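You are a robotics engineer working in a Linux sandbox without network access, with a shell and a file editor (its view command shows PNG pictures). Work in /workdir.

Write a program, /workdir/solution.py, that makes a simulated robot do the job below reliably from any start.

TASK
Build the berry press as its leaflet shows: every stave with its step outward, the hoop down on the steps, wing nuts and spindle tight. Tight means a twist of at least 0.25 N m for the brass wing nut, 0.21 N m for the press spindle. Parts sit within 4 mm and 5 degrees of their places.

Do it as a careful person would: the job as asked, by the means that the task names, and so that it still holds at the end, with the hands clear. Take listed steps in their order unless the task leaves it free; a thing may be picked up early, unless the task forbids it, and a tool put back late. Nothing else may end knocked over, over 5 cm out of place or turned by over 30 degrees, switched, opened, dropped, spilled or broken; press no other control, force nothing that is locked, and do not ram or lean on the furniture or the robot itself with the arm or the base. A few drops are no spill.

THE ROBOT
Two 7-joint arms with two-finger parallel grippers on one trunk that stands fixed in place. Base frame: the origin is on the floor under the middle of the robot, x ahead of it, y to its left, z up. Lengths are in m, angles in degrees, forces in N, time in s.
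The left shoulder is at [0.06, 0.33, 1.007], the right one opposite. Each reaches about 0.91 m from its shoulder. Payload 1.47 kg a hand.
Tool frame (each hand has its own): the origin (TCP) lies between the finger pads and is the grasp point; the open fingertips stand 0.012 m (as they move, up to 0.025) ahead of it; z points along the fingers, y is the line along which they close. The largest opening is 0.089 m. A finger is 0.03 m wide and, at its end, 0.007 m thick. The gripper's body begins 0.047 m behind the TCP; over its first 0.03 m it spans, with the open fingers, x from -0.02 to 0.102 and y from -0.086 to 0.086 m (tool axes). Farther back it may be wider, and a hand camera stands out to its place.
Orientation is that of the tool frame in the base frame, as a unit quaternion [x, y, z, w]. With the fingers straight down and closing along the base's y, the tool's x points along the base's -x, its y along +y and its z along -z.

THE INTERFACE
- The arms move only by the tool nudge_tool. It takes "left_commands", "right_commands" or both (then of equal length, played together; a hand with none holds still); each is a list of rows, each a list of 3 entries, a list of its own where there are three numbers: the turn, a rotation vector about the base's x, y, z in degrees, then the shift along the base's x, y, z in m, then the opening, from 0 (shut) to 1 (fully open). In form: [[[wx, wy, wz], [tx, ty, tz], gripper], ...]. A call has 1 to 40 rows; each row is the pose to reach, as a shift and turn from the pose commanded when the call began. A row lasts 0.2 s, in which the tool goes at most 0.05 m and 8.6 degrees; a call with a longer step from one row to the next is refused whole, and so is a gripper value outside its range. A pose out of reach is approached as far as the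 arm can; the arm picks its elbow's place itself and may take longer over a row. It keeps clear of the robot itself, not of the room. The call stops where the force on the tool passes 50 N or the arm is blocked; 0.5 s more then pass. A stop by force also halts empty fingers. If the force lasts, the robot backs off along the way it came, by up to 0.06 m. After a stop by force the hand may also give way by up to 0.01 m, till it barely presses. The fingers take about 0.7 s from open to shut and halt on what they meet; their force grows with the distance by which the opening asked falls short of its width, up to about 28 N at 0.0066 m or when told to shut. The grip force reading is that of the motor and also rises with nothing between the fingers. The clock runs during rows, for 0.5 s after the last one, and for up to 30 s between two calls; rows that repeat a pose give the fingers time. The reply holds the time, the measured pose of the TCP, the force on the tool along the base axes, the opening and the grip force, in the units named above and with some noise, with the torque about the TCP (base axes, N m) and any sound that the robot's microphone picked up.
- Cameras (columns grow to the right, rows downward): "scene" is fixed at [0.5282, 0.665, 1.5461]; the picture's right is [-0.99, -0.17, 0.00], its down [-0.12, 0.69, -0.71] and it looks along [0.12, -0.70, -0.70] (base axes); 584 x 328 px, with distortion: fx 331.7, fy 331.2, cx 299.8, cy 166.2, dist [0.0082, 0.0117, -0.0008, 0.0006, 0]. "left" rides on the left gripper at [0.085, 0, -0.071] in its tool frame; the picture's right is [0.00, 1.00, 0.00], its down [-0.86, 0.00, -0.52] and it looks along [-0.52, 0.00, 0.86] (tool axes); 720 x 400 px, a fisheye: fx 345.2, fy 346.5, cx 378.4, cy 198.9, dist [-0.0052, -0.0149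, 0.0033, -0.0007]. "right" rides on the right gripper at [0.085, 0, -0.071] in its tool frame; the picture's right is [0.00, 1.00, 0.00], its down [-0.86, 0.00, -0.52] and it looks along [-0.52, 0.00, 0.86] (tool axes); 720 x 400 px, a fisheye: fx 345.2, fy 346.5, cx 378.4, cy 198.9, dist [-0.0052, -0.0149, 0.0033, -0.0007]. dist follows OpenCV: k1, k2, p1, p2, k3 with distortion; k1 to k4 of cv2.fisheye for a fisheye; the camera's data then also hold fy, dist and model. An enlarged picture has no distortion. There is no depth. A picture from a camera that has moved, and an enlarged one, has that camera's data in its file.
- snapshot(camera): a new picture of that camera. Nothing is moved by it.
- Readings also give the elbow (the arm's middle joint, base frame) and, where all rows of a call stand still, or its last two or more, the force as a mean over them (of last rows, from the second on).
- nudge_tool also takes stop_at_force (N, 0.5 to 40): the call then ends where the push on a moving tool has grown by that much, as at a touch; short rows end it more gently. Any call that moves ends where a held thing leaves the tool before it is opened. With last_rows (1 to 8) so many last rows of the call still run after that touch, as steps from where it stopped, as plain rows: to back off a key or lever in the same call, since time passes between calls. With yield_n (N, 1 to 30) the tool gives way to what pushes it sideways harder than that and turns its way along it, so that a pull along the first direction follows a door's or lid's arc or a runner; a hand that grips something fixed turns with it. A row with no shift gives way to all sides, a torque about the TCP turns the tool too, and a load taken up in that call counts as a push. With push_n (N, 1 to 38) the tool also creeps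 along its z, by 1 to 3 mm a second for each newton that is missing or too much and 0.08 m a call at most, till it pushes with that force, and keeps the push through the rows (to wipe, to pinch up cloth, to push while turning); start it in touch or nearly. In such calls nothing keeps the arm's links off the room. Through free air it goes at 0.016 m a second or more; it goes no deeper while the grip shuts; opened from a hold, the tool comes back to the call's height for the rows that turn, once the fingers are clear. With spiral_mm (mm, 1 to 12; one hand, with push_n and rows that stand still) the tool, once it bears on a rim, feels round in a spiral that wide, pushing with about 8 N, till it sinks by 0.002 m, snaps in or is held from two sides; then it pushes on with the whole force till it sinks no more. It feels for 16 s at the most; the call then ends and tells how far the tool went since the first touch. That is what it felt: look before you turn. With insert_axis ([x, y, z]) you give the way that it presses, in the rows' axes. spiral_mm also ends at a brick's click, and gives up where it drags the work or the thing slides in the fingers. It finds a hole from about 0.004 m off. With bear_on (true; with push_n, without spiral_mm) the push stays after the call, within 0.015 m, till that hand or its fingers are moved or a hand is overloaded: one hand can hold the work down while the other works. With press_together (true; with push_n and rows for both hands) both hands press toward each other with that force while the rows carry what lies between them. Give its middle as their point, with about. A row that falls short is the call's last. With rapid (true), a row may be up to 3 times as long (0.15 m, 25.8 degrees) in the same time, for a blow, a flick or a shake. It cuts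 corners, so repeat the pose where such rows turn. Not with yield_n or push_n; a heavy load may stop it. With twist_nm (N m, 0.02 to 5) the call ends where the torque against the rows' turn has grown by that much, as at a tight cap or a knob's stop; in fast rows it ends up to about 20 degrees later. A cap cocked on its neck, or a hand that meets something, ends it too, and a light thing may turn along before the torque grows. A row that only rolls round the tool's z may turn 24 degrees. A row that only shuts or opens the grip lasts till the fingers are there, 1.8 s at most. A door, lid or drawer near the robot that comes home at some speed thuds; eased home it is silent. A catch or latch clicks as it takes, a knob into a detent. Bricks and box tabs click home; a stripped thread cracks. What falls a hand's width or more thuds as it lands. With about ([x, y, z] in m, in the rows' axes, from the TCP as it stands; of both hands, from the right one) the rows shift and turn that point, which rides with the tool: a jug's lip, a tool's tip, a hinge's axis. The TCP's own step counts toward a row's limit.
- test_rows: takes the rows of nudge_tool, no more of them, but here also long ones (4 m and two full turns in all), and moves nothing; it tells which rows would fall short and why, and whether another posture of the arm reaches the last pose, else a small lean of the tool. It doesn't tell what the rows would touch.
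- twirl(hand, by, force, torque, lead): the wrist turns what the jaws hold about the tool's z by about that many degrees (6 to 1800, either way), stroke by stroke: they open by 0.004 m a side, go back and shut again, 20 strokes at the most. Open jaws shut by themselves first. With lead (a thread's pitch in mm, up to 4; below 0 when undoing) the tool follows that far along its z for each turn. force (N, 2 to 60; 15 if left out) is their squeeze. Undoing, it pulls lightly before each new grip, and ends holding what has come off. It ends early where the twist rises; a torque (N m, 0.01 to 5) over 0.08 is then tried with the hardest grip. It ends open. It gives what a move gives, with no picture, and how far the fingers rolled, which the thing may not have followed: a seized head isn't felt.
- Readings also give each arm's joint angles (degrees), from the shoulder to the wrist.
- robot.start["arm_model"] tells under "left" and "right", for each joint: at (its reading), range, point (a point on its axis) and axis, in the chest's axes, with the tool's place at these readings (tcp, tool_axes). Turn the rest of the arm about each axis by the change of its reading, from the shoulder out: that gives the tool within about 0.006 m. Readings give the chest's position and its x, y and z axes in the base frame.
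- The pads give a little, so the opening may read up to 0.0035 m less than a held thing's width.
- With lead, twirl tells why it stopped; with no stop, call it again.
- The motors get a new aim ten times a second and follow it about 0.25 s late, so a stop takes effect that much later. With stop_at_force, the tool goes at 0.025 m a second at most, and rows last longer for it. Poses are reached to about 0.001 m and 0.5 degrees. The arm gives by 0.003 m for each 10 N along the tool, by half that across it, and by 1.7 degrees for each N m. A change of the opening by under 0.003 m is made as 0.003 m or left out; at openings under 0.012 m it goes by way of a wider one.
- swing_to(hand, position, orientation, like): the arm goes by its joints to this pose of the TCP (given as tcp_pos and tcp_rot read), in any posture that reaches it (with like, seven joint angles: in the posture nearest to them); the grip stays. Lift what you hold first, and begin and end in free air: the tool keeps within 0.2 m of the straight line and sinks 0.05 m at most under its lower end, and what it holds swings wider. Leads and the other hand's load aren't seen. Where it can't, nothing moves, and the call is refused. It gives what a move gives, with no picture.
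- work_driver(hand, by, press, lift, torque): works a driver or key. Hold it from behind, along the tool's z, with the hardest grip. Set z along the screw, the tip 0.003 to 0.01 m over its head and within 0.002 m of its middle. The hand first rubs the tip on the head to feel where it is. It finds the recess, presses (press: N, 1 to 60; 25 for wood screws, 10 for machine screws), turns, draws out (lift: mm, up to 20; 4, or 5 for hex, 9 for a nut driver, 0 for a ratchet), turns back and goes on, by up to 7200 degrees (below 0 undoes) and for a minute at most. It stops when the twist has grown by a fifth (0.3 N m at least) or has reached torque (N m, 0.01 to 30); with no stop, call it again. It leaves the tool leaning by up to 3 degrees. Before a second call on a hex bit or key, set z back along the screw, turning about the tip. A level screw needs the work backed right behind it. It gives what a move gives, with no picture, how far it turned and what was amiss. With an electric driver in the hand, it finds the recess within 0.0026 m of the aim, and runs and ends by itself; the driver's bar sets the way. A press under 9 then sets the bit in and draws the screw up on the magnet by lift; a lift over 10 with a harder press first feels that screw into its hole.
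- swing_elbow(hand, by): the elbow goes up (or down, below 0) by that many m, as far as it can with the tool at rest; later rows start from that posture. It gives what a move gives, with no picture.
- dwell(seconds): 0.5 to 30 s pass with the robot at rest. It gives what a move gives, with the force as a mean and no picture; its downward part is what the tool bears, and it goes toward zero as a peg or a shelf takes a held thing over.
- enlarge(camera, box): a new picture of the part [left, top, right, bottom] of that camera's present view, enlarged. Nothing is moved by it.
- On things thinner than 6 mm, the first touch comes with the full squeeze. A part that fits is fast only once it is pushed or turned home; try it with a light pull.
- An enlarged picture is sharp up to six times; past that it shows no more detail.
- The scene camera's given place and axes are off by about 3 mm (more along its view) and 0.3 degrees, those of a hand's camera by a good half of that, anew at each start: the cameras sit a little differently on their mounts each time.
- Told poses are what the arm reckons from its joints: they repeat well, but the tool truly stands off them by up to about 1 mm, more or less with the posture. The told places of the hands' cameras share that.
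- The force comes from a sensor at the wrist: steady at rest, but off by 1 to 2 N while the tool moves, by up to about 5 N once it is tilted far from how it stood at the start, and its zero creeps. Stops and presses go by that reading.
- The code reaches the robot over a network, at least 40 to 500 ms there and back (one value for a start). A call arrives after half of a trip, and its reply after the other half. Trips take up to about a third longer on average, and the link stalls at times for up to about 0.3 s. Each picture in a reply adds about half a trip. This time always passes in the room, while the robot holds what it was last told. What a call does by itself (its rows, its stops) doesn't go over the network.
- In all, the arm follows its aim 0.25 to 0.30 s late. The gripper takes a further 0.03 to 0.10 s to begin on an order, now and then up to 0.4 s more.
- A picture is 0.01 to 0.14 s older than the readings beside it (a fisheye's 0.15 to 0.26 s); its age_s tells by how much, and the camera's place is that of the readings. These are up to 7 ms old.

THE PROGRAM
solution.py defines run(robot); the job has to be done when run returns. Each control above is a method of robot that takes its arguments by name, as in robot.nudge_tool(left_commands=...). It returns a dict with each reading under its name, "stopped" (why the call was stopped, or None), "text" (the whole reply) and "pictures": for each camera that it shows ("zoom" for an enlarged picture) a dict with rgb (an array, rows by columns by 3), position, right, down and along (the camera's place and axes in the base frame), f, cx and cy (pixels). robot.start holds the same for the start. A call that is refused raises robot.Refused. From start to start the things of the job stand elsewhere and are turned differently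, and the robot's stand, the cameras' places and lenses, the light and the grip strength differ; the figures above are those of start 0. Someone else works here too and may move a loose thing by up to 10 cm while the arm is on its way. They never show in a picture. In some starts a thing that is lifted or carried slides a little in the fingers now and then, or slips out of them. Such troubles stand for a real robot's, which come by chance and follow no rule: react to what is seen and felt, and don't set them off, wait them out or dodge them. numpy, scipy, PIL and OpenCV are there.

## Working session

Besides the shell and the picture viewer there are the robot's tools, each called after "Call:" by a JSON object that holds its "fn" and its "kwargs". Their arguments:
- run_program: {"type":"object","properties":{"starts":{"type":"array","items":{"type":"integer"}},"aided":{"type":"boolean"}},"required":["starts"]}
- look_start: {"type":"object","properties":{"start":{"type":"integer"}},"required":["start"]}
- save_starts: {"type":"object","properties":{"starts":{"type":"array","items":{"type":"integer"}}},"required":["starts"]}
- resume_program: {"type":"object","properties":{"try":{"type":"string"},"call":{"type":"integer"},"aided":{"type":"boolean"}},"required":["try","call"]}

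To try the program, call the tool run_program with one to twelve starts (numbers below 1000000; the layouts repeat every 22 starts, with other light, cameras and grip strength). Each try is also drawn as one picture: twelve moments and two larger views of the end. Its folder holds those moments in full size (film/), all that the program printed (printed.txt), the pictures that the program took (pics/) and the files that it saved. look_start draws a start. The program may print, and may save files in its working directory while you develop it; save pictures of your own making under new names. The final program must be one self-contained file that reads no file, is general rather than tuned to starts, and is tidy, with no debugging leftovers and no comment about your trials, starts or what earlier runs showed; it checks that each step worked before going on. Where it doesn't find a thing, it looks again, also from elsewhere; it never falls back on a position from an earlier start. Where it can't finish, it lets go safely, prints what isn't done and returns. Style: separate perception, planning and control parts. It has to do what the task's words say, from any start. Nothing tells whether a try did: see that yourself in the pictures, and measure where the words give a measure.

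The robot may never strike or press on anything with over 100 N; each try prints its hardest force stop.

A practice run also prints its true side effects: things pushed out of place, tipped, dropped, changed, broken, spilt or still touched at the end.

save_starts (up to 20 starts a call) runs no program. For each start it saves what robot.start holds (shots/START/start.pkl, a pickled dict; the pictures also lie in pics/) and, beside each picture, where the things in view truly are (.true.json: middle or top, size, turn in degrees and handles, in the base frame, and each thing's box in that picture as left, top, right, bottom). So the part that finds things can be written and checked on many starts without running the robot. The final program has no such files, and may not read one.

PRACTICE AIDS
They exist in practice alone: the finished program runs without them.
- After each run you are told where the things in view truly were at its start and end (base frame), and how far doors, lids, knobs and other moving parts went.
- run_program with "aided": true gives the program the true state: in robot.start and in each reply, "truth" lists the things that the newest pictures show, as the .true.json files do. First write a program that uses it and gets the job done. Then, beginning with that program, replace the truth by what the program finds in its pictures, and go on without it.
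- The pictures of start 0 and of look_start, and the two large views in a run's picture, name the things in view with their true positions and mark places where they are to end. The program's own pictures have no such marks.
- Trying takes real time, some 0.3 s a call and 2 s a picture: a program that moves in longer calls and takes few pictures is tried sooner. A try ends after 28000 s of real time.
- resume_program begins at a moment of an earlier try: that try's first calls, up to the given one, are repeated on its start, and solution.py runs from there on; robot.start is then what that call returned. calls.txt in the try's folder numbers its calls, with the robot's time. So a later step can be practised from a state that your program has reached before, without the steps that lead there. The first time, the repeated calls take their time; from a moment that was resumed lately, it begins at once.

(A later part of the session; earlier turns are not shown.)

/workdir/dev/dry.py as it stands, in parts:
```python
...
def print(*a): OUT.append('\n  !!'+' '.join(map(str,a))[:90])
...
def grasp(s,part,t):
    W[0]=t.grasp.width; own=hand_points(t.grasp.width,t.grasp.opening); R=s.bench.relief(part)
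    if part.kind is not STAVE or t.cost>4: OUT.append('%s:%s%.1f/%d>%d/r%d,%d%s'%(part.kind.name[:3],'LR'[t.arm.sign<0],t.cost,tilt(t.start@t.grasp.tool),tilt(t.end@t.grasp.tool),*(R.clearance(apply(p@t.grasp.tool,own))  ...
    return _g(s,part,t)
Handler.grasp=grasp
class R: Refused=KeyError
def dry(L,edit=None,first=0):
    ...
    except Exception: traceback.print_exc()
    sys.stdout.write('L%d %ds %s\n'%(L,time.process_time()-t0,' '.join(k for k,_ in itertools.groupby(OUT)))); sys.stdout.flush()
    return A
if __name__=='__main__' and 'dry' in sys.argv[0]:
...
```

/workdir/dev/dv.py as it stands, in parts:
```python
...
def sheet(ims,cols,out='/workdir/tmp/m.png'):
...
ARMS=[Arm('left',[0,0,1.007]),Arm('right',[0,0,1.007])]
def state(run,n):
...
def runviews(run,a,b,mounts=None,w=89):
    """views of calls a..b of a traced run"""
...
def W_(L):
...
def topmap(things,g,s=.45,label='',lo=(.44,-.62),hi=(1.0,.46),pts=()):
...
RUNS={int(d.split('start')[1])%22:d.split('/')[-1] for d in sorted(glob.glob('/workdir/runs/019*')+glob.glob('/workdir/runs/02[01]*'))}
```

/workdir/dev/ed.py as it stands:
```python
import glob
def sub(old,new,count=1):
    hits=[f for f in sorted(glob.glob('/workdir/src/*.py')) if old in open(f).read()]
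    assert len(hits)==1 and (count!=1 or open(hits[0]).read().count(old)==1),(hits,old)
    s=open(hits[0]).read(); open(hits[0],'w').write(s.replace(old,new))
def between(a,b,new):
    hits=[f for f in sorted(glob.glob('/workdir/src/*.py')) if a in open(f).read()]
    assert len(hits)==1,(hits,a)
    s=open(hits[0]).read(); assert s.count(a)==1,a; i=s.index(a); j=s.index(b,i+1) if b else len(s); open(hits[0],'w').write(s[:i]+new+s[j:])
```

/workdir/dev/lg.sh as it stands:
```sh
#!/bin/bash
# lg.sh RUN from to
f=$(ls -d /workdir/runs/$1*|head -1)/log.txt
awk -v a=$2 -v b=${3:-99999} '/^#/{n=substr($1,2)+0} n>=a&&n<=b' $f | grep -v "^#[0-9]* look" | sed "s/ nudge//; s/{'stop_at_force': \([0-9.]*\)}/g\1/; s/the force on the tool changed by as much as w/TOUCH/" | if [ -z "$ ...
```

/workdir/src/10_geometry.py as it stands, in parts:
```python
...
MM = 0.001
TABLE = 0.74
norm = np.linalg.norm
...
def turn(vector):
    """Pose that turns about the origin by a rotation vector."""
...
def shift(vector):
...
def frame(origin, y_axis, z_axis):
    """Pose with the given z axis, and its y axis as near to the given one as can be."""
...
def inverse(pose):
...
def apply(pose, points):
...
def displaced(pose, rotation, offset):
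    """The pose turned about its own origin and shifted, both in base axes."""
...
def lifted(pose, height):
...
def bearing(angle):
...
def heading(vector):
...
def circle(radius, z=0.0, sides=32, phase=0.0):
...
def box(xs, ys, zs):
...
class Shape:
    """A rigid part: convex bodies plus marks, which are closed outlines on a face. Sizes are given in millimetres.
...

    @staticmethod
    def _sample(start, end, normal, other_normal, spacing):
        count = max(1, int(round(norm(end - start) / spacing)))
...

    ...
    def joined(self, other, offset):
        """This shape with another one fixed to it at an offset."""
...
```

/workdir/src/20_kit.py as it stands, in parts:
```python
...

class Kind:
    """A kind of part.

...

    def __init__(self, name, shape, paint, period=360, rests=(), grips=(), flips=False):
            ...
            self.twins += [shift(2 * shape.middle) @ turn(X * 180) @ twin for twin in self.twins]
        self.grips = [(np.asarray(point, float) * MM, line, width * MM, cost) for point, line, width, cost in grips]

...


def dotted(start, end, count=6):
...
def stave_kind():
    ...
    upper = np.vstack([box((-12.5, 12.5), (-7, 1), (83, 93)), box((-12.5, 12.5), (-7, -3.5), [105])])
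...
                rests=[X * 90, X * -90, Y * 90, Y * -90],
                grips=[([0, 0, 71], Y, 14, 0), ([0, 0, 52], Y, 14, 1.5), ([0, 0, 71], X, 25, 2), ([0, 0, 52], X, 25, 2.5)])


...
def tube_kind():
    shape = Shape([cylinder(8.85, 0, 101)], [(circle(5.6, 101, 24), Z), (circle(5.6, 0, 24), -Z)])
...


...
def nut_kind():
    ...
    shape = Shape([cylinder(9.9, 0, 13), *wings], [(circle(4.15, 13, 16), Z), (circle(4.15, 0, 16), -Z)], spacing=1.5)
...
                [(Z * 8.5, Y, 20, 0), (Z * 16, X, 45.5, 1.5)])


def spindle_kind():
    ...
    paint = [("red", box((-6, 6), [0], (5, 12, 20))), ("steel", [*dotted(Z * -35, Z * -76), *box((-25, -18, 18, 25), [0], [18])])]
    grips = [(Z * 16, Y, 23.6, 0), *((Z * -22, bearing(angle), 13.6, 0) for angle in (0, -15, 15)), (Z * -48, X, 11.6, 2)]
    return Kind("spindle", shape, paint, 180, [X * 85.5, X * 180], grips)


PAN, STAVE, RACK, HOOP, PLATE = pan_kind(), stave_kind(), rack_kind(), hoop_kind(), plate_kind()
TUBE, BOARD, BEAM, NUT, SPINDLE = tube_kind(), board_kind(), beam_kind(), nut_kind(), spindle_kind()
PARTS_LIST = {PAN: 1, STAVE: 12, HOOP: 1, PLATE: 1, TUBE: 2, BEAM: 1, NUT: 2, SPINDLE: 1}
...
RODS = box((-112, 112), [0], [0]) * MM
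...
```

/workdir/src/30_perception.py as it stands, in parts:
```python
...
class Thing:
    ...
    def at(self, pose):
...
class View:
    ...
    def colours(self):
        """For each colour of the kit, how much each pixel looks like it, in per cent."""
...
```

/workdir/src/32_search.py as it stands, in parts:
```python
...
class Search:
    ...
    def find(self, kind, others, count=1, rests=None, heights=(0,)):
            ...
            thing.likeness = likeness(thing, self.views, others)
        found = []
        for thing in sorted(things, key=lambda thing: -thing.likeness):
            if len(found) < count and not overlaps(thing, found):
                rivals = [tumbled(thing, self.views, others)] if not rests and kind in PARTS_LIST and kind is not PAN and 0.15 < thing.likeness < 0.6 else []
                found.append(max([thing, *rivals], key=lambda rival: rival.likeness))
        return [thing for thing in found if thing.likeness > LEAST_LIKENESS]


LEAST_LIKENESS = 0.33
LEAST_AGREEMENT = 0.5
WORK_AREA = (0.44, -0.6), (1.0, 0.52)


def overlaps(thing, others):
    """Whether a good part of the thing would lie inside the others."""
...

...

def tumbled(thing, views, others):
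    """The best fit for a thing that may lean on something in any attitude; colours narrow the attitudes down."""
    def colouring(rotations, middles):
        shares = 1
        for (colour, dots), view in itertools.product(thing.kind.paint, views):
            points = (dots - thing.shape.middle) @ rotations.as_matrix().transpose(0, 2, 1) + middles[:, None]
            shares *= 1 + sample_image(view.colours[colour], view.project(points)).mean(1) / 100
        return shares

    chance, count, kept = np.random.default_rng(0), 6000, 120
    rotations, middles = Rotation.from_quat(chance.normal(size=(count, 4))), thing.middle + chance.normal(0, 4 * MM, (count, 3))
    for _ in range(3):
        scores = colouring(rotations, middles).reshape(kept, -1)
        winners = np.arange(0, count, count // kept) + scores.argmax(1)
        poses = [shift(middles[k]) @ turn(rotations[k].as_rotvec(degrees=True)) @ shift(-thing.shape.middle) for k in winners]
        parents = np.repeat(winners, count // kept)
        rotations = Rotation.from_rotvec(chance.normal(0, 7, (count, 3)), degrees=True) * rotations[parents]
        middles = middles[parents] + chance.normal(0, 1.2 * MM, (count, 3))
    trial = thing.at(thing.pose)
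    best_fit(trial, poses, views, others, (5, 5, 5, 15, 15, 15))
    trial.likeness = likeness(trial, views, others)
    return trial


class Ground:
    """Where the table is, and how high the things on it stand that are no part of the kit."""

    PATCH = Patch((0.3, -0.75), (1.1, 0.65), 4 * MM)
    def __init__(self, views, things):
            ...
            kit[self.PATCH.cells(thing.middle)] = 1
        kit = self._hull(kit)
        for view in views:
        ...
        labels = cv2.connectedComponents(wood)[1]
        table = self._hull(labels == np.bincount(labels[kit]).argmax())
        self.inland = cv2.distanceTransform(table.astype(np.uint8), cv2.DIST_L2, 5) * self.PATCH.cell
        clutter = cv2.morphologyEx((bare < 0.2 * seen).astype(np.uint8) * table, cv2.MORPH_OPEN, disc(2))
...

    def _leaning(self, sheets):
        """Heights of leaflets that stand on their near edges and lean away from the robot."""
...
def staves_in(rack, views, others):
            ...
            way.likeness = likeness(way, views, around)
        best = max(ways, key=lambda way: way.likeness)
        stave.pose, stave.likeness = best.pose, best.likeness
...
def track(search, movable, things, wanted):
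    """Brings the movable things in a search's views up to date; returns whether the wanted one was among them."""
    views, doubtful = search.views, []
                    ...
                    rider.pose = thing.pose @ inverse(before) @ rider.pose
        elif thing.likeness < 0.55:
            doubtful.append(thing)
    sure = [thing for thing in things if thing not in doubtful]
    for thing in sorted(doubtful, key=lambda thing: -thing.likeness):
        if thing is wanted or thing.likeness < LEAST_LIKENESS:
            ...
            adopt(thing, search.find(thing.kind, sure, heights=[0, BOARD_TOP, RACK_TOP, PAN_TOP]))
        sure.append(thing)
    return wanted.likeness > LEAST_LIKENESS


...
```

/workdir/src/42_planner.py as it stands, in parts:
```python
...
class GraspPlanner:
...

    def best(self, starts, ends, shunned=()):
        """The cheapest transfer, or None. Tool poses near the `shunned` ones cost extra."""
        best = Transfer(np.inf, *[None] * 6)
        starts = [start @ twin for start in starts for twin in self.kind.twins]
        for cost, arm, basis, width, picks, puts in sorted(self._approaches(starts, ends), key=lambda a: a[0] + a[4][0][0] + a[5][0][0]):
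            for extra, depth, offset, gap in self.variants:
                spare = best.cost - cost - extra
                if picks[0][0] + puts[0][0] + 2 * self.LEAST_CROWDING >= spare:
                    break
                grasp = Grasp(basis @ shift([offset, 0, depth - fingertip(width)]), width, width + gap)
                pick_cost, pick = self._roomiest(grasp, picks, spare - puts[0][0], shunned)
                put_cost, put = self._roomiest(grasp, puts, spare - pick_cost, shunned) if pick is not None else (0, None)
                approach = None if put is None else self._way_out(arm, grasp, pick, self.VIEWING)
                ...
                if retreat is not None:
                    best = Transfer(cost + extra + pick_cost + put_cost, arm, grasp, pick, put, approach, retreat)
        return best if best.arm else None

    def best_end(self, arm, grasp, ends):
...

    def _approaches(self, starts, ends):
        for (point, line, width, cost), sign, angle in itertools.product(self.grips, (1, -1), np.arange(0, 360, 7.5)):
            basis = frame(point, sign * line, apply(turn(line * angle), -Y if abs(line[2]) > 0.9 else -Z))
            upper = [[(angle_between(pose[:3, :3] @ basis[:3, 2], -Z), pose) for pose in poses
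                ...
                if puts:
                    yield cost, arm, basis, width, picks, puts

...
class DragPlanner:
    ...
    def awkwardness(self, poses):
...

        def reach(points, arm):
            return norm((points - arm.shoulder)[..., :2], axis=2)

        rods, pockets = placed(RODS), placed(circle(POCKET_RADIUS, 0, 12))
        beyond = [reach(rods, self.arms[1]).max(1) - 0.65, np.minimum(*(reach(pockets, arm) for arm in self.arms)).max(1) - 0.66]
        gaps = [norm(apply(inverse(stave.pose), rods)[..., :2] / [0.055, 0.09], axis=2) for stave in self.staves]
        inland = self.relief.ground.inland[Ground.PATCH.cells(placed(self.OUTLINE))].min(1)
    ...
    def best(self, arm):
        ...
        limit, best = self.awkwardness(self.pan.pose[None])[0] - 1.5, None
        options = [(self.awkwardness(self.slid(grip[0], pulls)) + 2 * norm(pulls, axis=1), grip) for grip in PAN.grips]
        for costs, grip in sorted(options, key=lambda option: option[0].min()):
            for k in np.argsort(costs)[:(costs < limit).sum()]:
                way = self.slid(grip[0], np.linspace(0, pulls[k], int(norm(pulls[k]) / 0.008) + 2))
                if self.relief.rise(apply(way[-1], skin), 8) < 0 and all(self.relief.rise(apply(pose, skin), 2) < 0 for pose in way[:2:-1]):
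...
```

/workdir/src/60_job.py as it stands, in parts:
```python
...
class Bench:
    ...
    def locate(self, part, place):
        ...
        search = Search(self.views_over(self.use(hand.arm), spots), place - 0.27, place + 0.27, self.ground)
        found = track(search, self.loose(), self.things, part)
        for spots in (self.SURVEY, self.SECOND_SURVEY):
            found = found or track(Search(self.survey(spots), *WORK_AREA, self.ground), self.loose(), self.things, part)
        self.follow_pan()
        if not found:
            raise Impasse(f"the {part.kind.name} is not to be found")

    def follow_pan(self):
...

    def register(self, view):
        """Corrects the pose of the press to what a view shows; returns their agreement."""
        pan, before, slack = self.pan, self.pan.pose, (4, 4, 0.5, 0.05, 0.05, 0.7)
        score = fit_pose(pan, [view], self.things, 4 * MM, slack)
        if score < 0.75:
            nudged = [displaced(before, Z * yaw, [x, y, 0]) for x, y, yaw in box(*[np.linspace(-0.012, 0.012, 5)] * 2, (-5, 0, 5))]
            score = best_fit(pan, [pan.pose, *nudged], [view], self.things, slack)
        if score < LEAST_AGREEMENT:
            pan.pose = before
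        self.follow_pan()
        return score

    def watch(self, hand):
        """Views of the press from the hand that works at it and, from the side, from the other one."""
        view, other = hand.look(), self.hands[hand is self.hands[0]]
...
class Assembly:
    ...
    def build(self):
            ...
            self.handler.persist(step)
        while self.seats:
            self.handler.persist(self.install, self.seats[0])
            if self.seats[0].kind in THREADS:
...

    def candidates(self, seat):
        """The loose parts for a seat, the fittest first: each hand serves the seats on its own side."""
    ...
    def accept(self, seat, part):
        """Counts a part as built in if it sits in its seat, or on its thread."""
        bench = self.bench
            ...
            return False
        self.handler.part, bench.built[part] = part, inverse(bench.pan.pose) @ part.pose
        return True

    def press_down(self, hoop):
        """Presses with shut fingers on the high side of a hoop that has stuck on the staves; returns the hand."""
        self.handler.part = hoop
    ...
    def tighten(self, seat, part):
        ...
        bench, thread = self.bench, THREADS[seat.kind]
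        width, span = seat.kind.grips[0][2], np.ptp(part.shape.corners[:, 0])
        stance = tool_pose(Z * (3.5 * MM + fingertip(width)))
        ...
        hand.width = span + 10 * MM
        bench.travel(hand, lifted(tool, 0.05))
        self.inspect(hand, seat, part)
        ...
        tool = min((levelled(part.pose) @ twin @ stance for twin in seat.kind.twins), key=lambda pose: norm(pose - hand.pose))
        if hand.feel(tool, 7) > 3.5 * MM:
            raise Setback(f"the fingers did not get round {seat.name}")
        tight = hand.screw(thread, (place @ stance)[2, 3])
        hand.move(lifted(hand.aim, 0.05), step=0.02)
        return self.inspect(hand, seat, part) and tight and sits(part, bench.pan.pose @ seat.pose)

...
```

```bash
cd /workdir && python - <<'E'
exec(open('dev/ed.py').read())
between('''    def register(self, view):''','''    def watch(self''','''    def register(self, view):
        """Corrects the pose of the press to what a view shows; returns their agreement."""
        before, slack = lifted(self.pan.pose, TABLE - self.pan.pose[2, 3]), (4, 4, 0.5, 0.05, 0.05, 0.7)
        pan, others = self.pan.at(before), [thing for thing in self.things if thing is not self.pan]
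        score = fit_pose(pan, [view], others, 4 * MM, slack)
        if score > LEAST_AGREEMENT:
            self.pan.pose = pan.pose
        nudged = [displaced(before, Z * yaw, [x, y, 0]) for x, y, yaw in box(*[np.linspace(-0.012, 0.012, 5)] * 2, (-5, 0, 5))]
        if score < 0.7 and best_fit(pan, nudged, [view], others, slack) > max(score + 0.12, 0.72):
            self.pan.pose = pan.pose
        self.follow_pan()
        return score

''')
sub('''        self.handler.part, bench.built[part] = part, inverse(bench.pan.pose) @ part.pose
''','''        self.handler.part, bench.built[part] = part, inverse(bench.pan.pose) @ part.pose
        if seat.kind is BEAM:
            bench.things.remove(part)
            bench.pan.shape = bench.pan.shape.joined(part.shape, seat.pose[:3, 3])
''')
sub('''"""Counts a part as built in if it sits in its seat, or on its thread."""''','''"""Counts a part as built in if it sits in its seat, or on its thread. The beam then serves as a landmark with the pan."""''')
# grips
sub('''    return Kind("stave", Shape([box((-12.5, 12.5), (-7, 7), (0, 83)), upper]), [("wood", dotted([0, 0, 35], [0, -4, 98]))],
                rests=[X * 90, X * -90, Y * 90, Y * -90],
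                grips=[([0, 0, 71], Y, 14, 0), ([0, 0, 52], Y, 14, 1.5), ([0, 0, 71], X, 25, 2), ([0, 0, 52], X, 25, 2.5)])
''','''    grips = [(Z * height, line, width, cost + extra) for height, cost in ((71, 0), (52, 1), (30, 4), (8, 5)) for line, width, extra in ((Y, 14, 0), (X, 25, 2))]
    return Kind("stave", Shape([box((-12.5, 12.5), (-7, 7), (0, 83)), upper]), [("wood", dotted([0, 0, 35], [0, -4, 98]))],
                rests=[X * 90, X * -90, Y * 90, Y * -90], grips=[*grips, ([0, -3, 95], X, 25, 7)])
''')
sub('''    return Kind("tube", shape, [("black", dotted(Z * 18, Z * 88, 8))], 0, [X * 90], [(Z * 72, Y, 18, 0), (Z * 88, Y, 18, 0.8)], flips=True)
''','''    grips = [(Z * height, Y, 18, cost) for height, cost in ((72, 0), (88, 0.8), (50, 3))]
    return Kind("tube", shape, [("black", dotted(Z * 18, Z * 88, 8))], 0, [X * 90], grips, flips=True)
''')
sub('''    return Kind("wing nut", shape, [("brass", [*circle(7, 8, 6), *box((-18, -14, 14, 18), [0], [15])])], 180, [X * 108],
                [(Z * 8.5, Y, 20, 0), (Z * 16, X, 45.5, 1.5)])
''','''    paint = [("brass", [*circle(7, 8, 6), *box((-14, 14), [0], [12]), *box((-18, 18), [0], [18])])]
    grips = [(Z * 8.5, bearing(90 + skew), 20, abs(skew) / 15) for skew in (0, -12, 12, -24, 24)]
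    return Kind("wing nut", shape, paint, 180, [X * 108], [*grips, (Z * 16, X, 45.5, 3), ([16, 0, 19], Y, 4, 6), ([27, 0, 16], Y, 4, 6)])
''')
sub('''    grips = [(Z * 16, Y, 23.6, 0), *((Z * -22, bearing(angle), 13.6, 0) for angle in (0, -15, 15)), (Z * -48, X, 11.6, 2)]
''','''    grips = [(Z * 16, Y, 23.6, 0), *((Z * -22, bearing(skew), 13.6, 0) for skew in (0, -12, 12, -24, 24)), (Z * -48, X, 11.6, 3)]
    grips += [([29, 0, 18], apply(turn(X * skew), Z), 10, 9) for skew in (0, -12, 12)]
''')
sub('''        self.grips = [(np.asarray(point, float) * MM, line, width * MM, cost) for point, line, width, cost in grips]''',
'''        self.grips = [Grip(np.asarray(point, float) * MM, line, width * MM, cost) for point, line, width, cost in grips]''')
sub('''class Kind:
''','''Grip = collections.namedtuple("Grip", "point line width cost")


class Kind:
''')
sub("seat.kind.grips[0][2]","seat.kind.grips[0].width"); sub("self.slid(grip[0], pulls)","self.slid(grip.point, pulls)"); sub("self.slid(grip[0], np","self.slid(grip.point, np")
between('''    def best(self, starts, ends, shunned=()):''','''            for extra, depth''','''    def best(self, starts, ends, shunned=()):
        """The cheapest transfer, or None. Tool poses near the `shunned` ones cost extra."""
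        best = Transfer(np.inf, *[None] * 6)
        starts = [start @ twin for start in starts for twin in self.kind.twins]
        for grip in self.grips:
            if grip.cost + 3 * self.LEAST_CROWDING < best.cost:
                best = self._improved(best, self._approaches(grip, starts, ends), grip.width, shunned)
        return best if best.arm else None

    def _improved(self, best, approaches, width, shunned):
        for cost, arm, basis, picks, puts in sorted(approaches, key=lambda a: a[3][0][0] + a[4][0][0]):
''')
sub('''approach, retreat)
        return best if best.arm else None
''','''approach, retreat)
        return best
''')
sub('''    def _approaches(self, starts, ends):
        for (point, line, width, cost), sign, angle in itertools.product(self.grips, (1, -1), np.arange(0, 360, 7.5)):
''','''    def _approaches(self, grip, starts, ends):
        point, line, width, cost = grip
        for sign, angle in itertools.product((1, -1), np.arange(0, 360, 7.5)):
''')
sub("yield cost, arm, basis, width, picks, puts","yield cost, arm, basis, picks, puts")
E
cat > tmp/a.py <<'E'
exec(open('dev/dv.py').read())
a=ARMS[1]
for z in (.77,.84,.88,.92,.93,.95,.98,1.0):
    print(z,[round(max([r for r in np.arange(.5,.9,.004) if a.posture(tool_pose(a.shoulder*[1,1,0]+r*bearing(25)+Z*z,25,t))]),3) for t in (0,5,10,20,30)])
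E
OMP_NUM_THREADS=1 python tmp/a.py; grep -c . /dev/null; dev/lg.sh 021_start49 400 412; python - <<'E'
import pickle
s=pickle.load(open('/workdir/shots/0/start.pkl','rb')); print([j['range'] for j in s['arm_model']['right']['joints']] if 'joints' in s['arm_model']['right'] else s['arm_model']['right'])
E
export OMP_NUM_THREADS=1; python dev/allfind.py 0 > tmp/o0.txt 2>&1 & python dev/allfind.py 1 > tmp/o1.txt 2>&1; wait; cat tmp/o0.txt tmp/o1.txt | sort
```

```text
0.77 [np.float64(0.716), np.float64(0.736), np.float64(0.756), np.float64(0.796), np.float64(0.828)]
0.84 [np.float64(0.712), np.float64(0.732), np.float64(0.756), np.float64(0.796), np.float64(0.828)]
0.88 [np.float64(0.704), np.float64(0.728), np.float64(0.748), np.float64(0.792), np.float64(0.828)]
0.92 [np.float64(0.696), np.float64(0.72), np.float64(0.74), np.float64(0.784), np.float64(0.824)]
0.93 [np.float64(0.692), np.float64(0.716), np.float64(0.74), np.float64(0.784), np.float64(0.82)]
0.95 [np.float64(0.688), np.float64(0.712), np.float64(0.732), np.float64(0.78), np.float64(0.816)]
0.98 [np.float64(0.676), np.float64(0.7), np.float64(0.724), np.float64(0.772), np.float64(0.812)]
1.0 [np.float64(0.668), np.float64(0.692), np.float64(0.716), np.float64(0.764), np.float64(0.808)]
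0
    register pan (624.9 50.9 739.4 y-56.8 t0.0) moved 0.1 -0.7 -0.0 rot 0.0 0.0 -0.3 score 0.92  TRUTH d -1.0 -0.3 -0.1 dyaw 0.2 tilt 0
    align pan moved 0.2 -0.9 -0.2 rot -0.02 0.15 0.20 score 0.79
    held wing nut (686.4 -41.9 935.7 y23.4 t0.3) moved -0.2 0.0 0.4 rot 0.2 -0.4 -0.0 score 0.83 0.94 0.56 
#402 t999 r 2  (689.2 -42.0 963.9 y23.5 t6.9) F -0.2 -0.9 -1.1 w19.9 j7 10  
#403 t1002 r 12 g5 (688.9 -42.0 927.0 y23.5 t6.9) F -0.6 -0.8 -0.4 w19.9 j7 10  TOUCH
#404 t1004 r 2  (688.9 -42.0 927.0 y23.5 t6.9) F -0.3 -0.8 -0.4 w34.0 j7 10  
#405 t1005 r 5  (689.3 -41.9 986.7 y23.5 t6.9) F -0.2 -1.0 -0.9 w34.0 j7 9  
    register pan (625.5 50.8 739.5 y-57.0 t0.0) moved 0.5 -0.0 0.1 rot 0.0 0.0 -0.2 score 0.92  TRUTH d -0.5 -0.3 0.0 dyaw 0.0 tilt 0
    align pan moved -0.4 -0.6 -0.1 rot 0.01 0.11 0.18 score 0.76
    seated wing nut (686.7 -42.8 898.7 y23.5 t0.2) moved 0.5 0.3 0.2 rot -0.1 0.0 0.0 score 0.77 0.95 0.62 
== SAVE 407 install wing nut 2 real 1550 cpu 180
#408 t1010 r 7  (679.5 -52.1 977.4 y23.4 t0.0) F -0.2 -0.9 -0.5 w56.1 j7 7  
    register pan (625.2 50.6 739.6 y-57.1 t0.0) moved -0.2 -0.2 0.1 rot 0.0 0.0 -0.1 score 0.94  TRUTH d -0.7 -0.6 0.1 dyaw -0.1 tilt 0
    align pan moved -0.1 -0.4 -0.2 rot 0.00 0.09 0.17 score 0.77
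    seated wing nut (686.6 -43.0 898.7 y23.3 t0.2) moved 0.2 0.1 -0.1 rot 0.0 -0.0 -0.1 score 0.80 0.96 0.64 
!! PRINT 410 Setback: the arm does not reach that far.
#411 t1016 r 15  (562.0 16.8 1052.5 y-0.3 t37.1) F -0.2 -1.1 -0.5 w88.8 j7 64  
{'at': [76.55, -39.04, -42.09, 119.61, -25.03, 91.34, -139.14], 'range': [[-175.0, 175.0], [-116.0, 118.0], [-175.0, 175.0], [-3.0, 181.0], [-175.0, 175.0], [-95.0, 178.0], [-175.0, 175.0]], 'point': [[0.06, -0.33, 0.0], [0.06, -0.33, 0.0], [0.0171, -0.5095, 0.2276], [0.0583, -0.4882, 0.2521], [0.3374, -0.2898, 0.3301], [0.3374, -0.2898, 0.3301], [0.3948, -0.2402, 0.2331]], 'axis': [[0.0, 0.0, 1.0], [-0.9726, 0.2326, 0.0], [-0.1465, -0.6126, 0.7767], [-0.6007, 0.6789, 0.4221], [0.7557, 0.6545, 0.0227], [-0.6547, 0.7559, -0.0009], [0.0001, -0.0011, -1.0]], 'slides': [False, False, False, False, False, False, False], 'tcp': [0.3949, -0.2404, 0.0833], 'tool_axes': [[-1.0, -0.0007, -0.0001], [-0.0007, 1.0, -0.0011], [0.0001, -0.0011, -1.0]]}
Still running in the background as job /tmp/bash_jobs.1000/87c1db69f464 (pid 10602).
```

```bash
cd /workdir && cat tmp/o0.txt tmp/o1.txt | sort
```

```text
019_start35 L13  yaw-88 pa0.75 ho0.76 pl0.63 be0.81 ra0.81 ra0.70 bo0.74 tu0.77 tu0.77 sp0.56/85 wi0.78 wi0.77 st 0.71 50s
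019_start36 L14  yaw-90 pa0.70 ho0.90 pl0.57 be0.82 ra0.81 ra0.61 bo0.77 tu0.83 tu0.79 sp0.67/86 wi0.83 wi0.64 st 0.65 45s
019_start39 L17  yaw-98 pa0.73 ho0.72 pl0.64 be0.80 ra0.76 ra0.73 bo0.75 tu0.83 tu0.83 sp0.56/84 wi0.73 wi0.71 st 0.72 47s
019_start40 L18  yaw-91 pa0.70 ho0.80 pl0.60 be0.76 ra0.79 ra0.53 bo0.64 tu0.79 tu0.79 sp0.45/88 wi0.81 wi0.70 st 0.51 48s
020_start44 L0  yaw-93 pa0.78 ho0.81 pl0.60 be0.89 ra0.77 ra0.81 bo0.65 tu0.88 tu0.76 sp0.67/77 wi0.80 wi0.79/88 st 0.78 45s
020_start45 L1  yaw-91 pa0.66 ho0.80 pl0.57 be0.75 ra0.71 ra0.67 bo0.69 tu0.84 tu0.73 sp0.51/99 wi0.73 wi0.60 st 0.68 51s
020_start46 L2  yaw-88 pa0.86 ho0.87 pl0.69 be0.91 ra0.85 ra0.72 bo0.69 tu0.87 tu0.87 sp0.68/83 wi0.85 wi0.79 st 0.80 39s
020_start47 L3  yaw-94 pa0.76 ho0.79 pl0.57 be0.81 ra0.74 ra0.65 bo0.70 tu0.87 tu0.80 sp0.56/85 wi0.83 wi0.80 st 0.69 44s
020_start48 L4  yaw-90 pa0.72 ho0.75 pl0.57 be0.87 ra0.78 ra0.65 bo0.72 tu0.77 tu0.76 sp0.56/86 wi0.78 wi0.72 st 0.65 43s
020_start49 L5  yaw-93 pa0.82 ho0.71 pl0.73 be0.89 ra0.75 ra0.75 bo0.80 tu0.86 tu0.86 sp0.62/88 wi0.87 wi0.84 st 0.68 42s
020_start50 L6  yaw-90 pa0.64 ho0.72 pl0.58 be0.67 ra0.59 ra0.59 bo0.70 tu0.82 tu0.82 sp0.49/94 wi0.84 wi0.72 st 0.62 44s
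020_start51 L7  yaw-80 pa0.74 ho0.71 pl0.59 be0.80 ra0.72 ra0.60 bo0.62 tu0.73 tu0.66 sp0.53/77 wi0.68 wi0.67 st 0.64 47s
020_start52 L8  yaw-96 pa0.71 ho0.74 pl0.61 be0.81 ra0.70 ra0.77 bo0.68 tu0.84 tu0.83 sp0.53/94 wi0.85 wi0.81 st 0.71 45s
020_start53 L9  yaw-89 pa0.82 ho0.73 pl0.66 be0.85 ra0.79 ra0.67 bo0.76 tu0.87 tu0.68 sp0.52/87 wi0.77 wi0.76 st 0.77 46s
020_start54 L10  yaw-85 pa0.68 ho0.72 pl0.60 be0.70 ra0.81 ra0.67 bo0.77 tu0.83 tu0.83 sp0.62/85 wi0.84 wi0.73 st 0.66 48s
020_start55 L11  yaw-91 pa0.75 ho0.75 pl0.58 be0.78 ra0.70 ra0.75 bo0.71 tu0.74 tu0.72 sp0.44/86 wi0.77 wi0.72 st 0.76 51s
021_start45 L1  yaw-91 pa0.70 ho0.80 pl0.60 be0.81 ra0.72 ra0.72 bo0.75 tu0.81 tu0.72 sp0.54/98 wi0.75 wi0.69 st 0.72 52s
021_start49 L5  yaw-93 pa0.81 ho0.74 pl0.75 be0.86 ra0.77 ra0.73 bo0.79 tu0.87 tu0.87 sp0.61/87 wi0.87 wi0.87 st 0.69 47s
021_start55 L11  yaw-91 pa0.71 ho0.73 pl0.57 be0.79 ra0.75 ra0.63 bo0.70 tu0.73 tu0.68 sp0.50/85 wi0.74 wi0.67 st 0.68 48s
021_start56 L12  yaw-90 pa0.74 ho0.76 pl0.67 be0.77 ra0.76 ra0.82 bo0.73 tu0.83 tu0.83 sp0.69/83 wi0.77 wi0.75 st 0.79 42s
021_start59 L15  yaw-89 pa0.85 ho0.82 pl0.67 be0.90 ra0.80 ra0.72 bo0.78 tu0.84 tu0.83 sp0.64/81 wi0.78 wi0.41/85 st 0.75 50s
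021_start60 L16  yaw8 pa0.70 ho0.77 pl0.73 be0.75 ra0.73 ra0.74 bo0.89 tu0.84 tu0.83 sp0.61/85 wi0.86 wi0.83 st 0.75 49s
021_start63 L19  yaw-88 pa0.72 ho0.84 pl0.57 be0.89 ra0.75 ra0.70 bo0.74 tu0.81 tu0.78 sp0.54/85 wi0.76 wi0.55 st 0.74 59s
021_start64 L20  yaw-87 pa0.77 ho0.72 pl0.65 be0.77 ra0.75 ra0.76 bo0.67 tu0.82 tu0.81 sp0.59/86 wi0.80 wi0.78 st 0.76 57s
021_start65 L21  yaw-90 pa0.65 ho0.75 pl0.62 be0.64 ra0.80 ra0.65 bo0.78 tu0.81 tu0.76 sp0.45/84 wi0.73 wi0.71 st 0.66 44s
```

```bash
cd /workdir && python - <<'E'
exec(open('dev/ed.py').read())
between('''def tumbled(thing''','''class Ground''','''def tumbled(thing, views, others):
    """The best fit for a thing that may lean on something in any attitude; its colours narrow the attitudes down."""
    def colouring(attitudes, middles):
        shares = 1
        for (colour, dots), view in itertools.product(thing.kind.paint, views):
            points = (dots - thing.shape.middle) @ attitudes.transpose(0, 2, 1) + middles[:, None]
            shares *= 1 + sample_image(view.colours[colour], view.project(points)).mean(1) / 100
        return shares

    views = [view for view in views if view.covers(view.project(thing.middle))]
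    chance, poses = np.random.default_rng(0), []
    for attitude in Rotation.from_quat(chance.normal(size=(150, 4))).as_matrix():
        middle = thing.middle
        for spread in (1, 0.5, 0.25, 0.15):
            attitudes = Rotation.from_rotvec(chance.normal(0, 20 * spread, (150, 3)), degrees=True).as_matrix() @ attitude
            middles = middle + chance.normal(0, 5 * MM * spread, (150, 3))
            k = np.argmax(colouring(attitudes, middles))
            attitude, middle = attitudes[k], middles[k]
        poses.append(frame(middle - attitude @ thing.shape.middle, attitude[:, 1], attitude[:, 2]))
    trials = [thing.at(thing.pose) for _ in range(3)]
    for k, trial in enumerate(trials):
        best_fit(trial, poses[k::3], views, others, (5, 5, 5, 15, 15, 15))
        trial.likeness = likeness(trial, views, others)
    return max(thing, *trials, key=lambda trial: trial.likeness)


''')
between('''                rivals = [tumbled(''','''        return [thing for thing in found''','''                unsure = not rests and kind in PARTS_LIST and kind is not PAN and 0.15 < thing.likeness < 0.6
                found.append(tumbled(thing, self.views, others) if unsure else thing)
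''')
sub('''        table = self._hull(labels == np.bincount(labels[kit]).argmax())
''','''        corners = cv2.boxPoints(cv2.minAreaRect(cv2.findNonZero(wood * (labels == np.bincount(labels[kit]).argmax()))))
        table = self._filled(np.rint(corners).astype(np.int32))
''')
sub("kit = self._hull(kit)","kit = self._filled(cv2.convexHull(cv2.findNonZero(kit)))")
between('''    @staticmethod
    def _hull(mask):''','''    def _leaning''','''    def _filled(self, corners):
        return cv2.fillConvexPoly(np.zeros(self.PATCH.size, np.uint8), corners, 1) > 0

''')
E
cat > tmp/a.py <<'E'
exec(open('dev/dv.py').read())
rng=np.random.default_rng(1)
for L,k in ((15,NUT),(0,NUT),(19,NUT),(18,SPINDLE),(99,STAVE)):
    if L<99: vs=runviews(RUNS[L],0,20); th,g=W_(L); t=[t for t in th if t.kind is k][-1]
    else: vs=runviews('021_start64',112,115); th,g,_=state('021_start64',115); t=[t for t in th if t.kind is k and t.pose[2,2]<.5][0]
    o=[x for x in th if x is not t]; t0=time.process_time()
    print(L,[round(float(tumbled(t.at(shift(rng.normal(0,.003,3))@t.pose),vs,o).likeness),2) for _ in range(8)],(time.process_time()-t0)/8)
E
cat > tmp/b.py <<'E'
exec(open('dev/dv.py').read())
import pickle
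for L in range(22):
    vs=runviews(RUNS[L],0,20); th,g=W_(L)
    if L==15: t=th.pop(); th.append(tumbled(t,vs,th)); print(th[-1].likeness)
    g=Ground(vs,th); pickle.dump(([(t.kind.name,t.pose) for t in th],g.inland,g.heights),open(f'tmp/W_{L:02d}.pkl','wb'))
sheet([topmap(*W_(L),.33,str(L)) for L in range(22)],4)
E
export OMP_NUM_THREADS=1; python tmp/a.py & python tmp/b.py; wait
```

```text
0.4103249129135149
15 [0.39, 0.41, 0.42, 0.41, 0.42, 0.39, 0.4, 0.41] 2.016692579875
0 [0.82, 0.82, 0.81, 0.82, 0.82, 0.82, 0.81, 0.81] 2.761129791875
19 [0.57, 0.56, 0.57, 0.57, 0.57, 0.57, 0.57, 0.56] 2.078012409375
18 [0.48, 0.45, 0.47, 0.46, 0.47, 0.48, 0.46, 0.46] 4.0662951913750005
99 [0.59, 0.72, 0.62, 0.69, 0.52, 0.62, 0.61, 0.72] 1.7051757546250013
```

View /workdir/tmp/m.png

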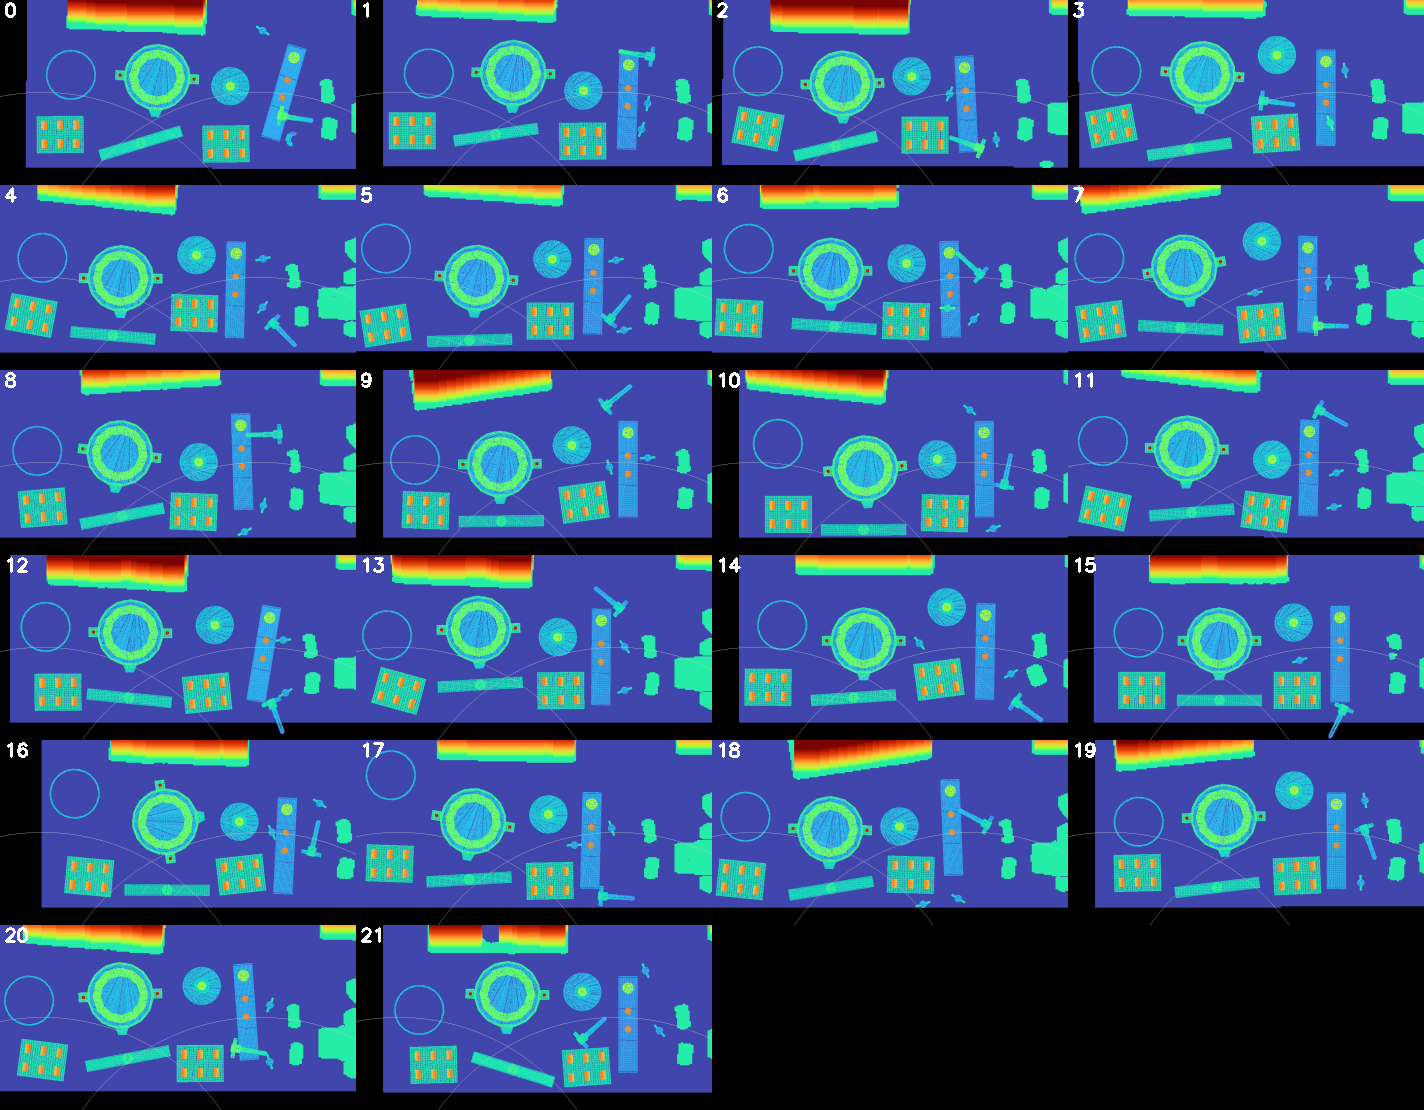

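```bash
cd /workdir && python - <<'E'
exec(open('dev/ed.py').read())
between('''        found = []
        for thing in sorted(things, key=lambda thing: -thing.likeness):''','''WORK_AREA =''','''        found = []
        for thing in surest_first(things):
            found += [thing] * (thing.likeness > 0.12 and not overlaps(thing, found))
        if not rests and kind in PARTS_LIST and kind is not PAN and sum(thing.likeness > SURE for thing in found) < count:
            found = [thing if thing.likeness > SURE else tumbled(thing, self.views, others) for thing in found[:count + 3]]
        return [thing for thing in surest_first(found) if thing.likeness > LEAST_LIKENESS][:count]


LEAST_LIKENESS, SURE = 0.33, 0.55
LEAST_AGREEMENT = 0.5
''')
sub('''def overlaps(thing, others):''','''def surest_first(things):
    return sorted(things, key=lambda thing: -thing.likeness)


def overlaps(thing, others):''')
sub("return max(thing, *trials, key=lambda trial: trial.likeness)","return surest_first([thing, *(trial for trial in trials if not overlaps(trial, others))])[0]")
sub("elif thing.likeness < 0.55:","elif thing.likeness < SURE:")
sub("for thing in sorted(doubtful, key=lambda thing: -thing.likeness):","for thing in surest_first(doubtful):")
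sub("best = max(ways, key=lambda way: way.likeness)","best = surest_first(ways)[0]")
sub('''    """Brings the movable things in a search's views up to date; returns whether the wanted one was among them."""''','''    """Brings the wanted thing, and the other movable ones that a search's views show, up to date."""''')
sub('''        sure.append(thing)
    return wanted.likeness > LEAST_LIKENESS
''','''        sure.append(thing)
''')
sub('''        found = track(search, self.loose(), self.things, part)
        for spots in (self.SURVEY, self.SECOND_SURVEY):
            found = found or track(Search(self.survey(spots), *WORK_AREA, self.ground), self.loose(), self.things, part)
        self.follow_pan()
        if not found:
''','''        track(search, self.loose(), self.things, part)
        for spots, enough in ((self.SURVEY, 0.47), (self.SECOND_SURVEY, LEAST_LIKENESS)):
            if part.likeness < enough:
                track(Search(self.survey(spots), *WORK_AREA, self.ground), self.loose(), self.things, part)
        self.follow_pan()
        if part.likeness < LEAST_LIKENESS:
''')
# seat order
sub('''        while self.seats:
''','''        self.seats[:12] = [seat for half in (self.seats[:6], self.seats[6:12]) for seat in sorted(half, key=self.nearness)]
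        while self.seats:
''')
sub('''    def candidates(self, seat):''','''    def nearness(self, seat):
        """Within a step of the leaflet the far seats come first, while there is room to lean the hand."""
        return -min(norm((self.bench.pan.pose @ seat.pose)[:2, 3] - arm.shoulder[:2]) for arm in self.bench.arms)

    def candidates(self, seat):''')
sub('''        beyond = [reach(rods, self.arms[1]).max(1) - 0.65, np.minimum(*(reach(pockets, arm) for arm in self.arms)).max(1) - 0.66]
''','''        beyond = [reach(rods, self.arms[1:]) - 0.65, 4 * (reach(rods, self.arms) - 0.67), reach(pockets, self.arms) - 0.66]
''')
sub('''        def reach(points, arm):
            return norm((points - arm.shoulder)[..., :2], axis=2)
''','''        def reach(points, arms):
            return np.min([norm((points - arm.shoulder)[..., :2], axis=2) for arm in arms], 0).max(1)
''')
sub("bench.travel(hand, lifted(tool, 0.05))","bench.travel(hand, arm.leaned_into_reach(lifted(tool, 0.05), 0.05))")
sub('''        if hand.feel(tool, 7) > 3.5 * MM:''','''        hand.move(lifted(tool, 0.024))
        if hand.feel(tool, 7) > 3.5 * MM:''')
sub('''        hand.move(lifted(hand.aim, 0.05), step=0.02)
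        return self.inspect''','''        hand.move(lifted(hand.aim, 0.024), arm.leaned_into_reach(lifted(hand.aim, 0.05), 0.05), step=0.02)
        return self.inspect''')
E
python - <<'E'
s=open('/workdir/dev/dry.py').read()
s=s.replace("sys.stdout.write('L%d %ds %s\\n'%(L,time.process_time()-t0,","sys.stdout.write('L%d %ds pan%s rod%d %s\\n'%(L,time.process_time()-t0,(*(b.pan.pose[:2,3]*1000).astype(int).tolist(),int(heading(b.pan.pose[:3,0]))),1000*max(min(norm((r-a.shoulder)[:2]) for a in b.arms) for r in apply(b.pan.pose,RODS)),")
s=s.replace("if part.kind is not STAVE or t.cost>4:","if t.cost>4 or part.kind is PAN or s.ferrying:").replace("(part.kind.name[:3],","('F-'*s.ferrying+part.kind.name[:3],")
s=s.replace("class R:","""_fe=Handler.ferry; Handler.ferrying=0; Handler.ATTEMPTS=4
def ferry(s,*a):
    s.ferrying=1
    try: _fe(s,*a)
    finally: s.ferrying=0
Handler.ferry=ferry
class R:""")
open('/workdir/dev/dry.py','w').write(s)
E
cd /workdir; export OMP_NUM_THREADS=1; (python dev/allfind.py 0 021_start59; python dev/dry.py 15 1 3 5 7 9 11 13 17 19 21) > tmp/o1.txt 2>&1 & python dev/dry.py 0 2 4 6 8 10 12 14 16 18 20 > tmp/o0.txt 2>&1; wait; cat tmp/o0.txt tmp/o1.txt
```

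```text
Still running in the background as job /tmp/bash_jobs.1000/4d07ced6ceaf (pid 10699).
```

```bash
cd /workdir; cat tmp/o0.txt tmp/o1.txt
```

```text
L0 146s pan(612, -44, -74) rod609 pan:R2.1/7>7/r20,20 sta:L4.6/15>15/r20,3 win:R9.1/53>52/r20,8/w45 
  !!Setback: there is no way to take the wing nut. 
  !!FAILED there is no way to take the wing nut wing nut 2
L2 85s pan(607, 38, -56) rod669 pan:R7.3/30>30/r20,20 sta:R6.9/0>0/r8,2 win:R5.4/8>7/r8,12/w45 spi:R5.4/16>67/r20,8/w13
L4 40s pan(602, 65, -59) rod670 pan:R7.4/30>30/r20,20 sta:L5.1/0>0/r5,2 pla:R4.1/15>15/r20,3 spi:R6.3/12>75/r12,8/w13
L6 47s pan(602, 59, -53) rod678 pan:R7.1/30>30/r20,20 sta:R4.1/7>8/r5,5 spi:R5.7/27>68/r20,8/w13
L8 60s pan(600, 50, -54) rod671 pan:R7.3/30>30/r20,12 sta:L6.3/0>0/r20,1 spi:R6.2/30>67/r20,8/w13
L10 91s pan(600, -66, -62) rod614 pan:R1.9/0>0/r20,20 win:R8.6/30>30/r12,5 spi:R6.2/11>75/r12,8/w13
L12 72s pan(603, 41, -55) rod668 pan:R7.1/30>30/r20,20 sta:R4.3/0>0/r5,2 win:R4.0/7>7/r5,5 spi:R6.2/8>75/r20,8/w13
L14 70s pan(599, 7, -49) rod662 pan:R5.6/30>30/r20,20 sta:L4.2/0>0/r20,2 sta:R4.3/8>8/r5,3 pla:R5.3/23>22/r20,3 spi:R6.0/12>75/r20,8/w13
L16 83s pan(602, -85, -45) rod642 pan:R2.4/15>15/r20,12 sta:L10.1/22>23/r20,1 win:R7.1/0>0/r12,12/w45 win:R4.6/15>15/r20,8/w45 spi:R5.7/11>75/r20,8/w13
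L18 68s pan(601, 59, -54) rod674 pan:R7.2/30>30/r20,20 win:L4.5/0>0/r5,5 spi:R6.0/13>75/r20,8/w13
L20 58s pan(606, 32, -64) rod650 pan:R9.7/30>30/r20,2 sta:R4.5/7>7/r5,3 pla:R4.8/15>15/r20,3 spi:R5.4/19>68/r20,8/w13
Traceback (most recent call last):
  File "/workdir/dev/allfind.py", line 9, in <module>
    th=find_kit(vs); g=Ground(vs,th); L=int(r.split("start")[1])%22
  File "/workdir/src/32_search.py", line 233, in find_kit
    things += search.find(kind, things, rests=kind.rests[:1])
              ~~~~~~~~~~~^^^^^^^^^^^^^^^^^^^^^^^^^^^^^^^^^^^^
  File "/workdir/src/32_search.py", line 110, in find
    found += [thing] * (thing.likeness > 0.12 and not overlaps(thing, found))
             ~~~~~~~~^~~~~~~~~~~~~~~~~~~~~~~~~~~~~~~~~~~~~~~~~~~~~~~~~~~~~~~~
TypeError: can't multiply sequence by non-int of type 'numpy.bool'
L15 78s pan(603, -55, -49) rod644 pan:R3.2/8>8/r20,12 sta:L4.2/0>0/r5,2 win:R13.2/7>83/r20,12/w4 spi:R5.8/22>60/r20,5/w13
L1 95s pan(602, -46, -52) rod640 pan:R7.4/30>30/r20,12 sta:L4.7/8>7/r3,3 win:R7.1/0>0/r12,12/w45 F-spi:R14.4/23>23/r20,20/w10 spi:R10.7/3>82/r2,8/w13
L3 59s pan(602, 15, -52) rod661 pan:R7.1/30>30/r20,20 sta:L6.4/0>0/r20,1 sta:R4.4/8>7/r5,3 pla:R5.3/23>23/r20,3 win:R4.2/8>8/r3,5 spi:R7.7/3>83/r8,8/w13
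L5 43s pan(607, 51, -57) rod670 pan:R7.4/30>30/r20,20 sta:R5.1/0>0/r5,2 spi:R6.2/12>75/r12,8/w13
L7 52s pan(608, 57, -64) rod661 pan:R7.7/30>30/r20,5 sta:R4.3/0>0/r5,2 pla:R5.4/22>22/r20,3 win:R5.4/7>7/r3,5 spi:R4.4/10>68/r20,8/w13
L9 94s pan(602, -50, -47) rod648 pan:R3.1/7>7/r20,12 sta:L4.6/15>15/r20,3 win:R5.1/8>7/r5,5 F-spi:R13.7/38>37/r8,20/w10 spi:R6.0/18>68/r20,8/w13
L11 71s pan(606, 39, -65) rod650 pan:R9.5/30>30/r20,3 sta:R6.8/0>0/r8,2 F-spi:R14.7/23>38/r5,20/w10 spi:R6.1/18>68/r20,8/w13
L13 75s pan(598, 58, -51) rod678 pan:R7.0/30>30/r20,20 spi:R15.4/41>45/r1,8/w13
L17 80s pan(600, 58, -54) rod674 pan:R7.1/30>30/r20,20 sta:R4.1/7>8/r5,3 hoo:L5.0/30>30/r20,3 win:R4.0/0>0/r5,5 spi:L6.6/40>45/r20,5/w13
L19 65s pan(604, -51, -50) rod644 pan:R7.4/30>30/r20,12 pla:R5.3/23>23/r20,3 win:R4.6/15>15/r12,5 spi:R6.2/11>75/r20,8/w13
L21 75s pan(598, -51, -46) rod646 pan:R7.2/30>30/r20,12 win:R8.4/30>30/r5,5 spi:R5.8/10>75/r20,8/w13
```

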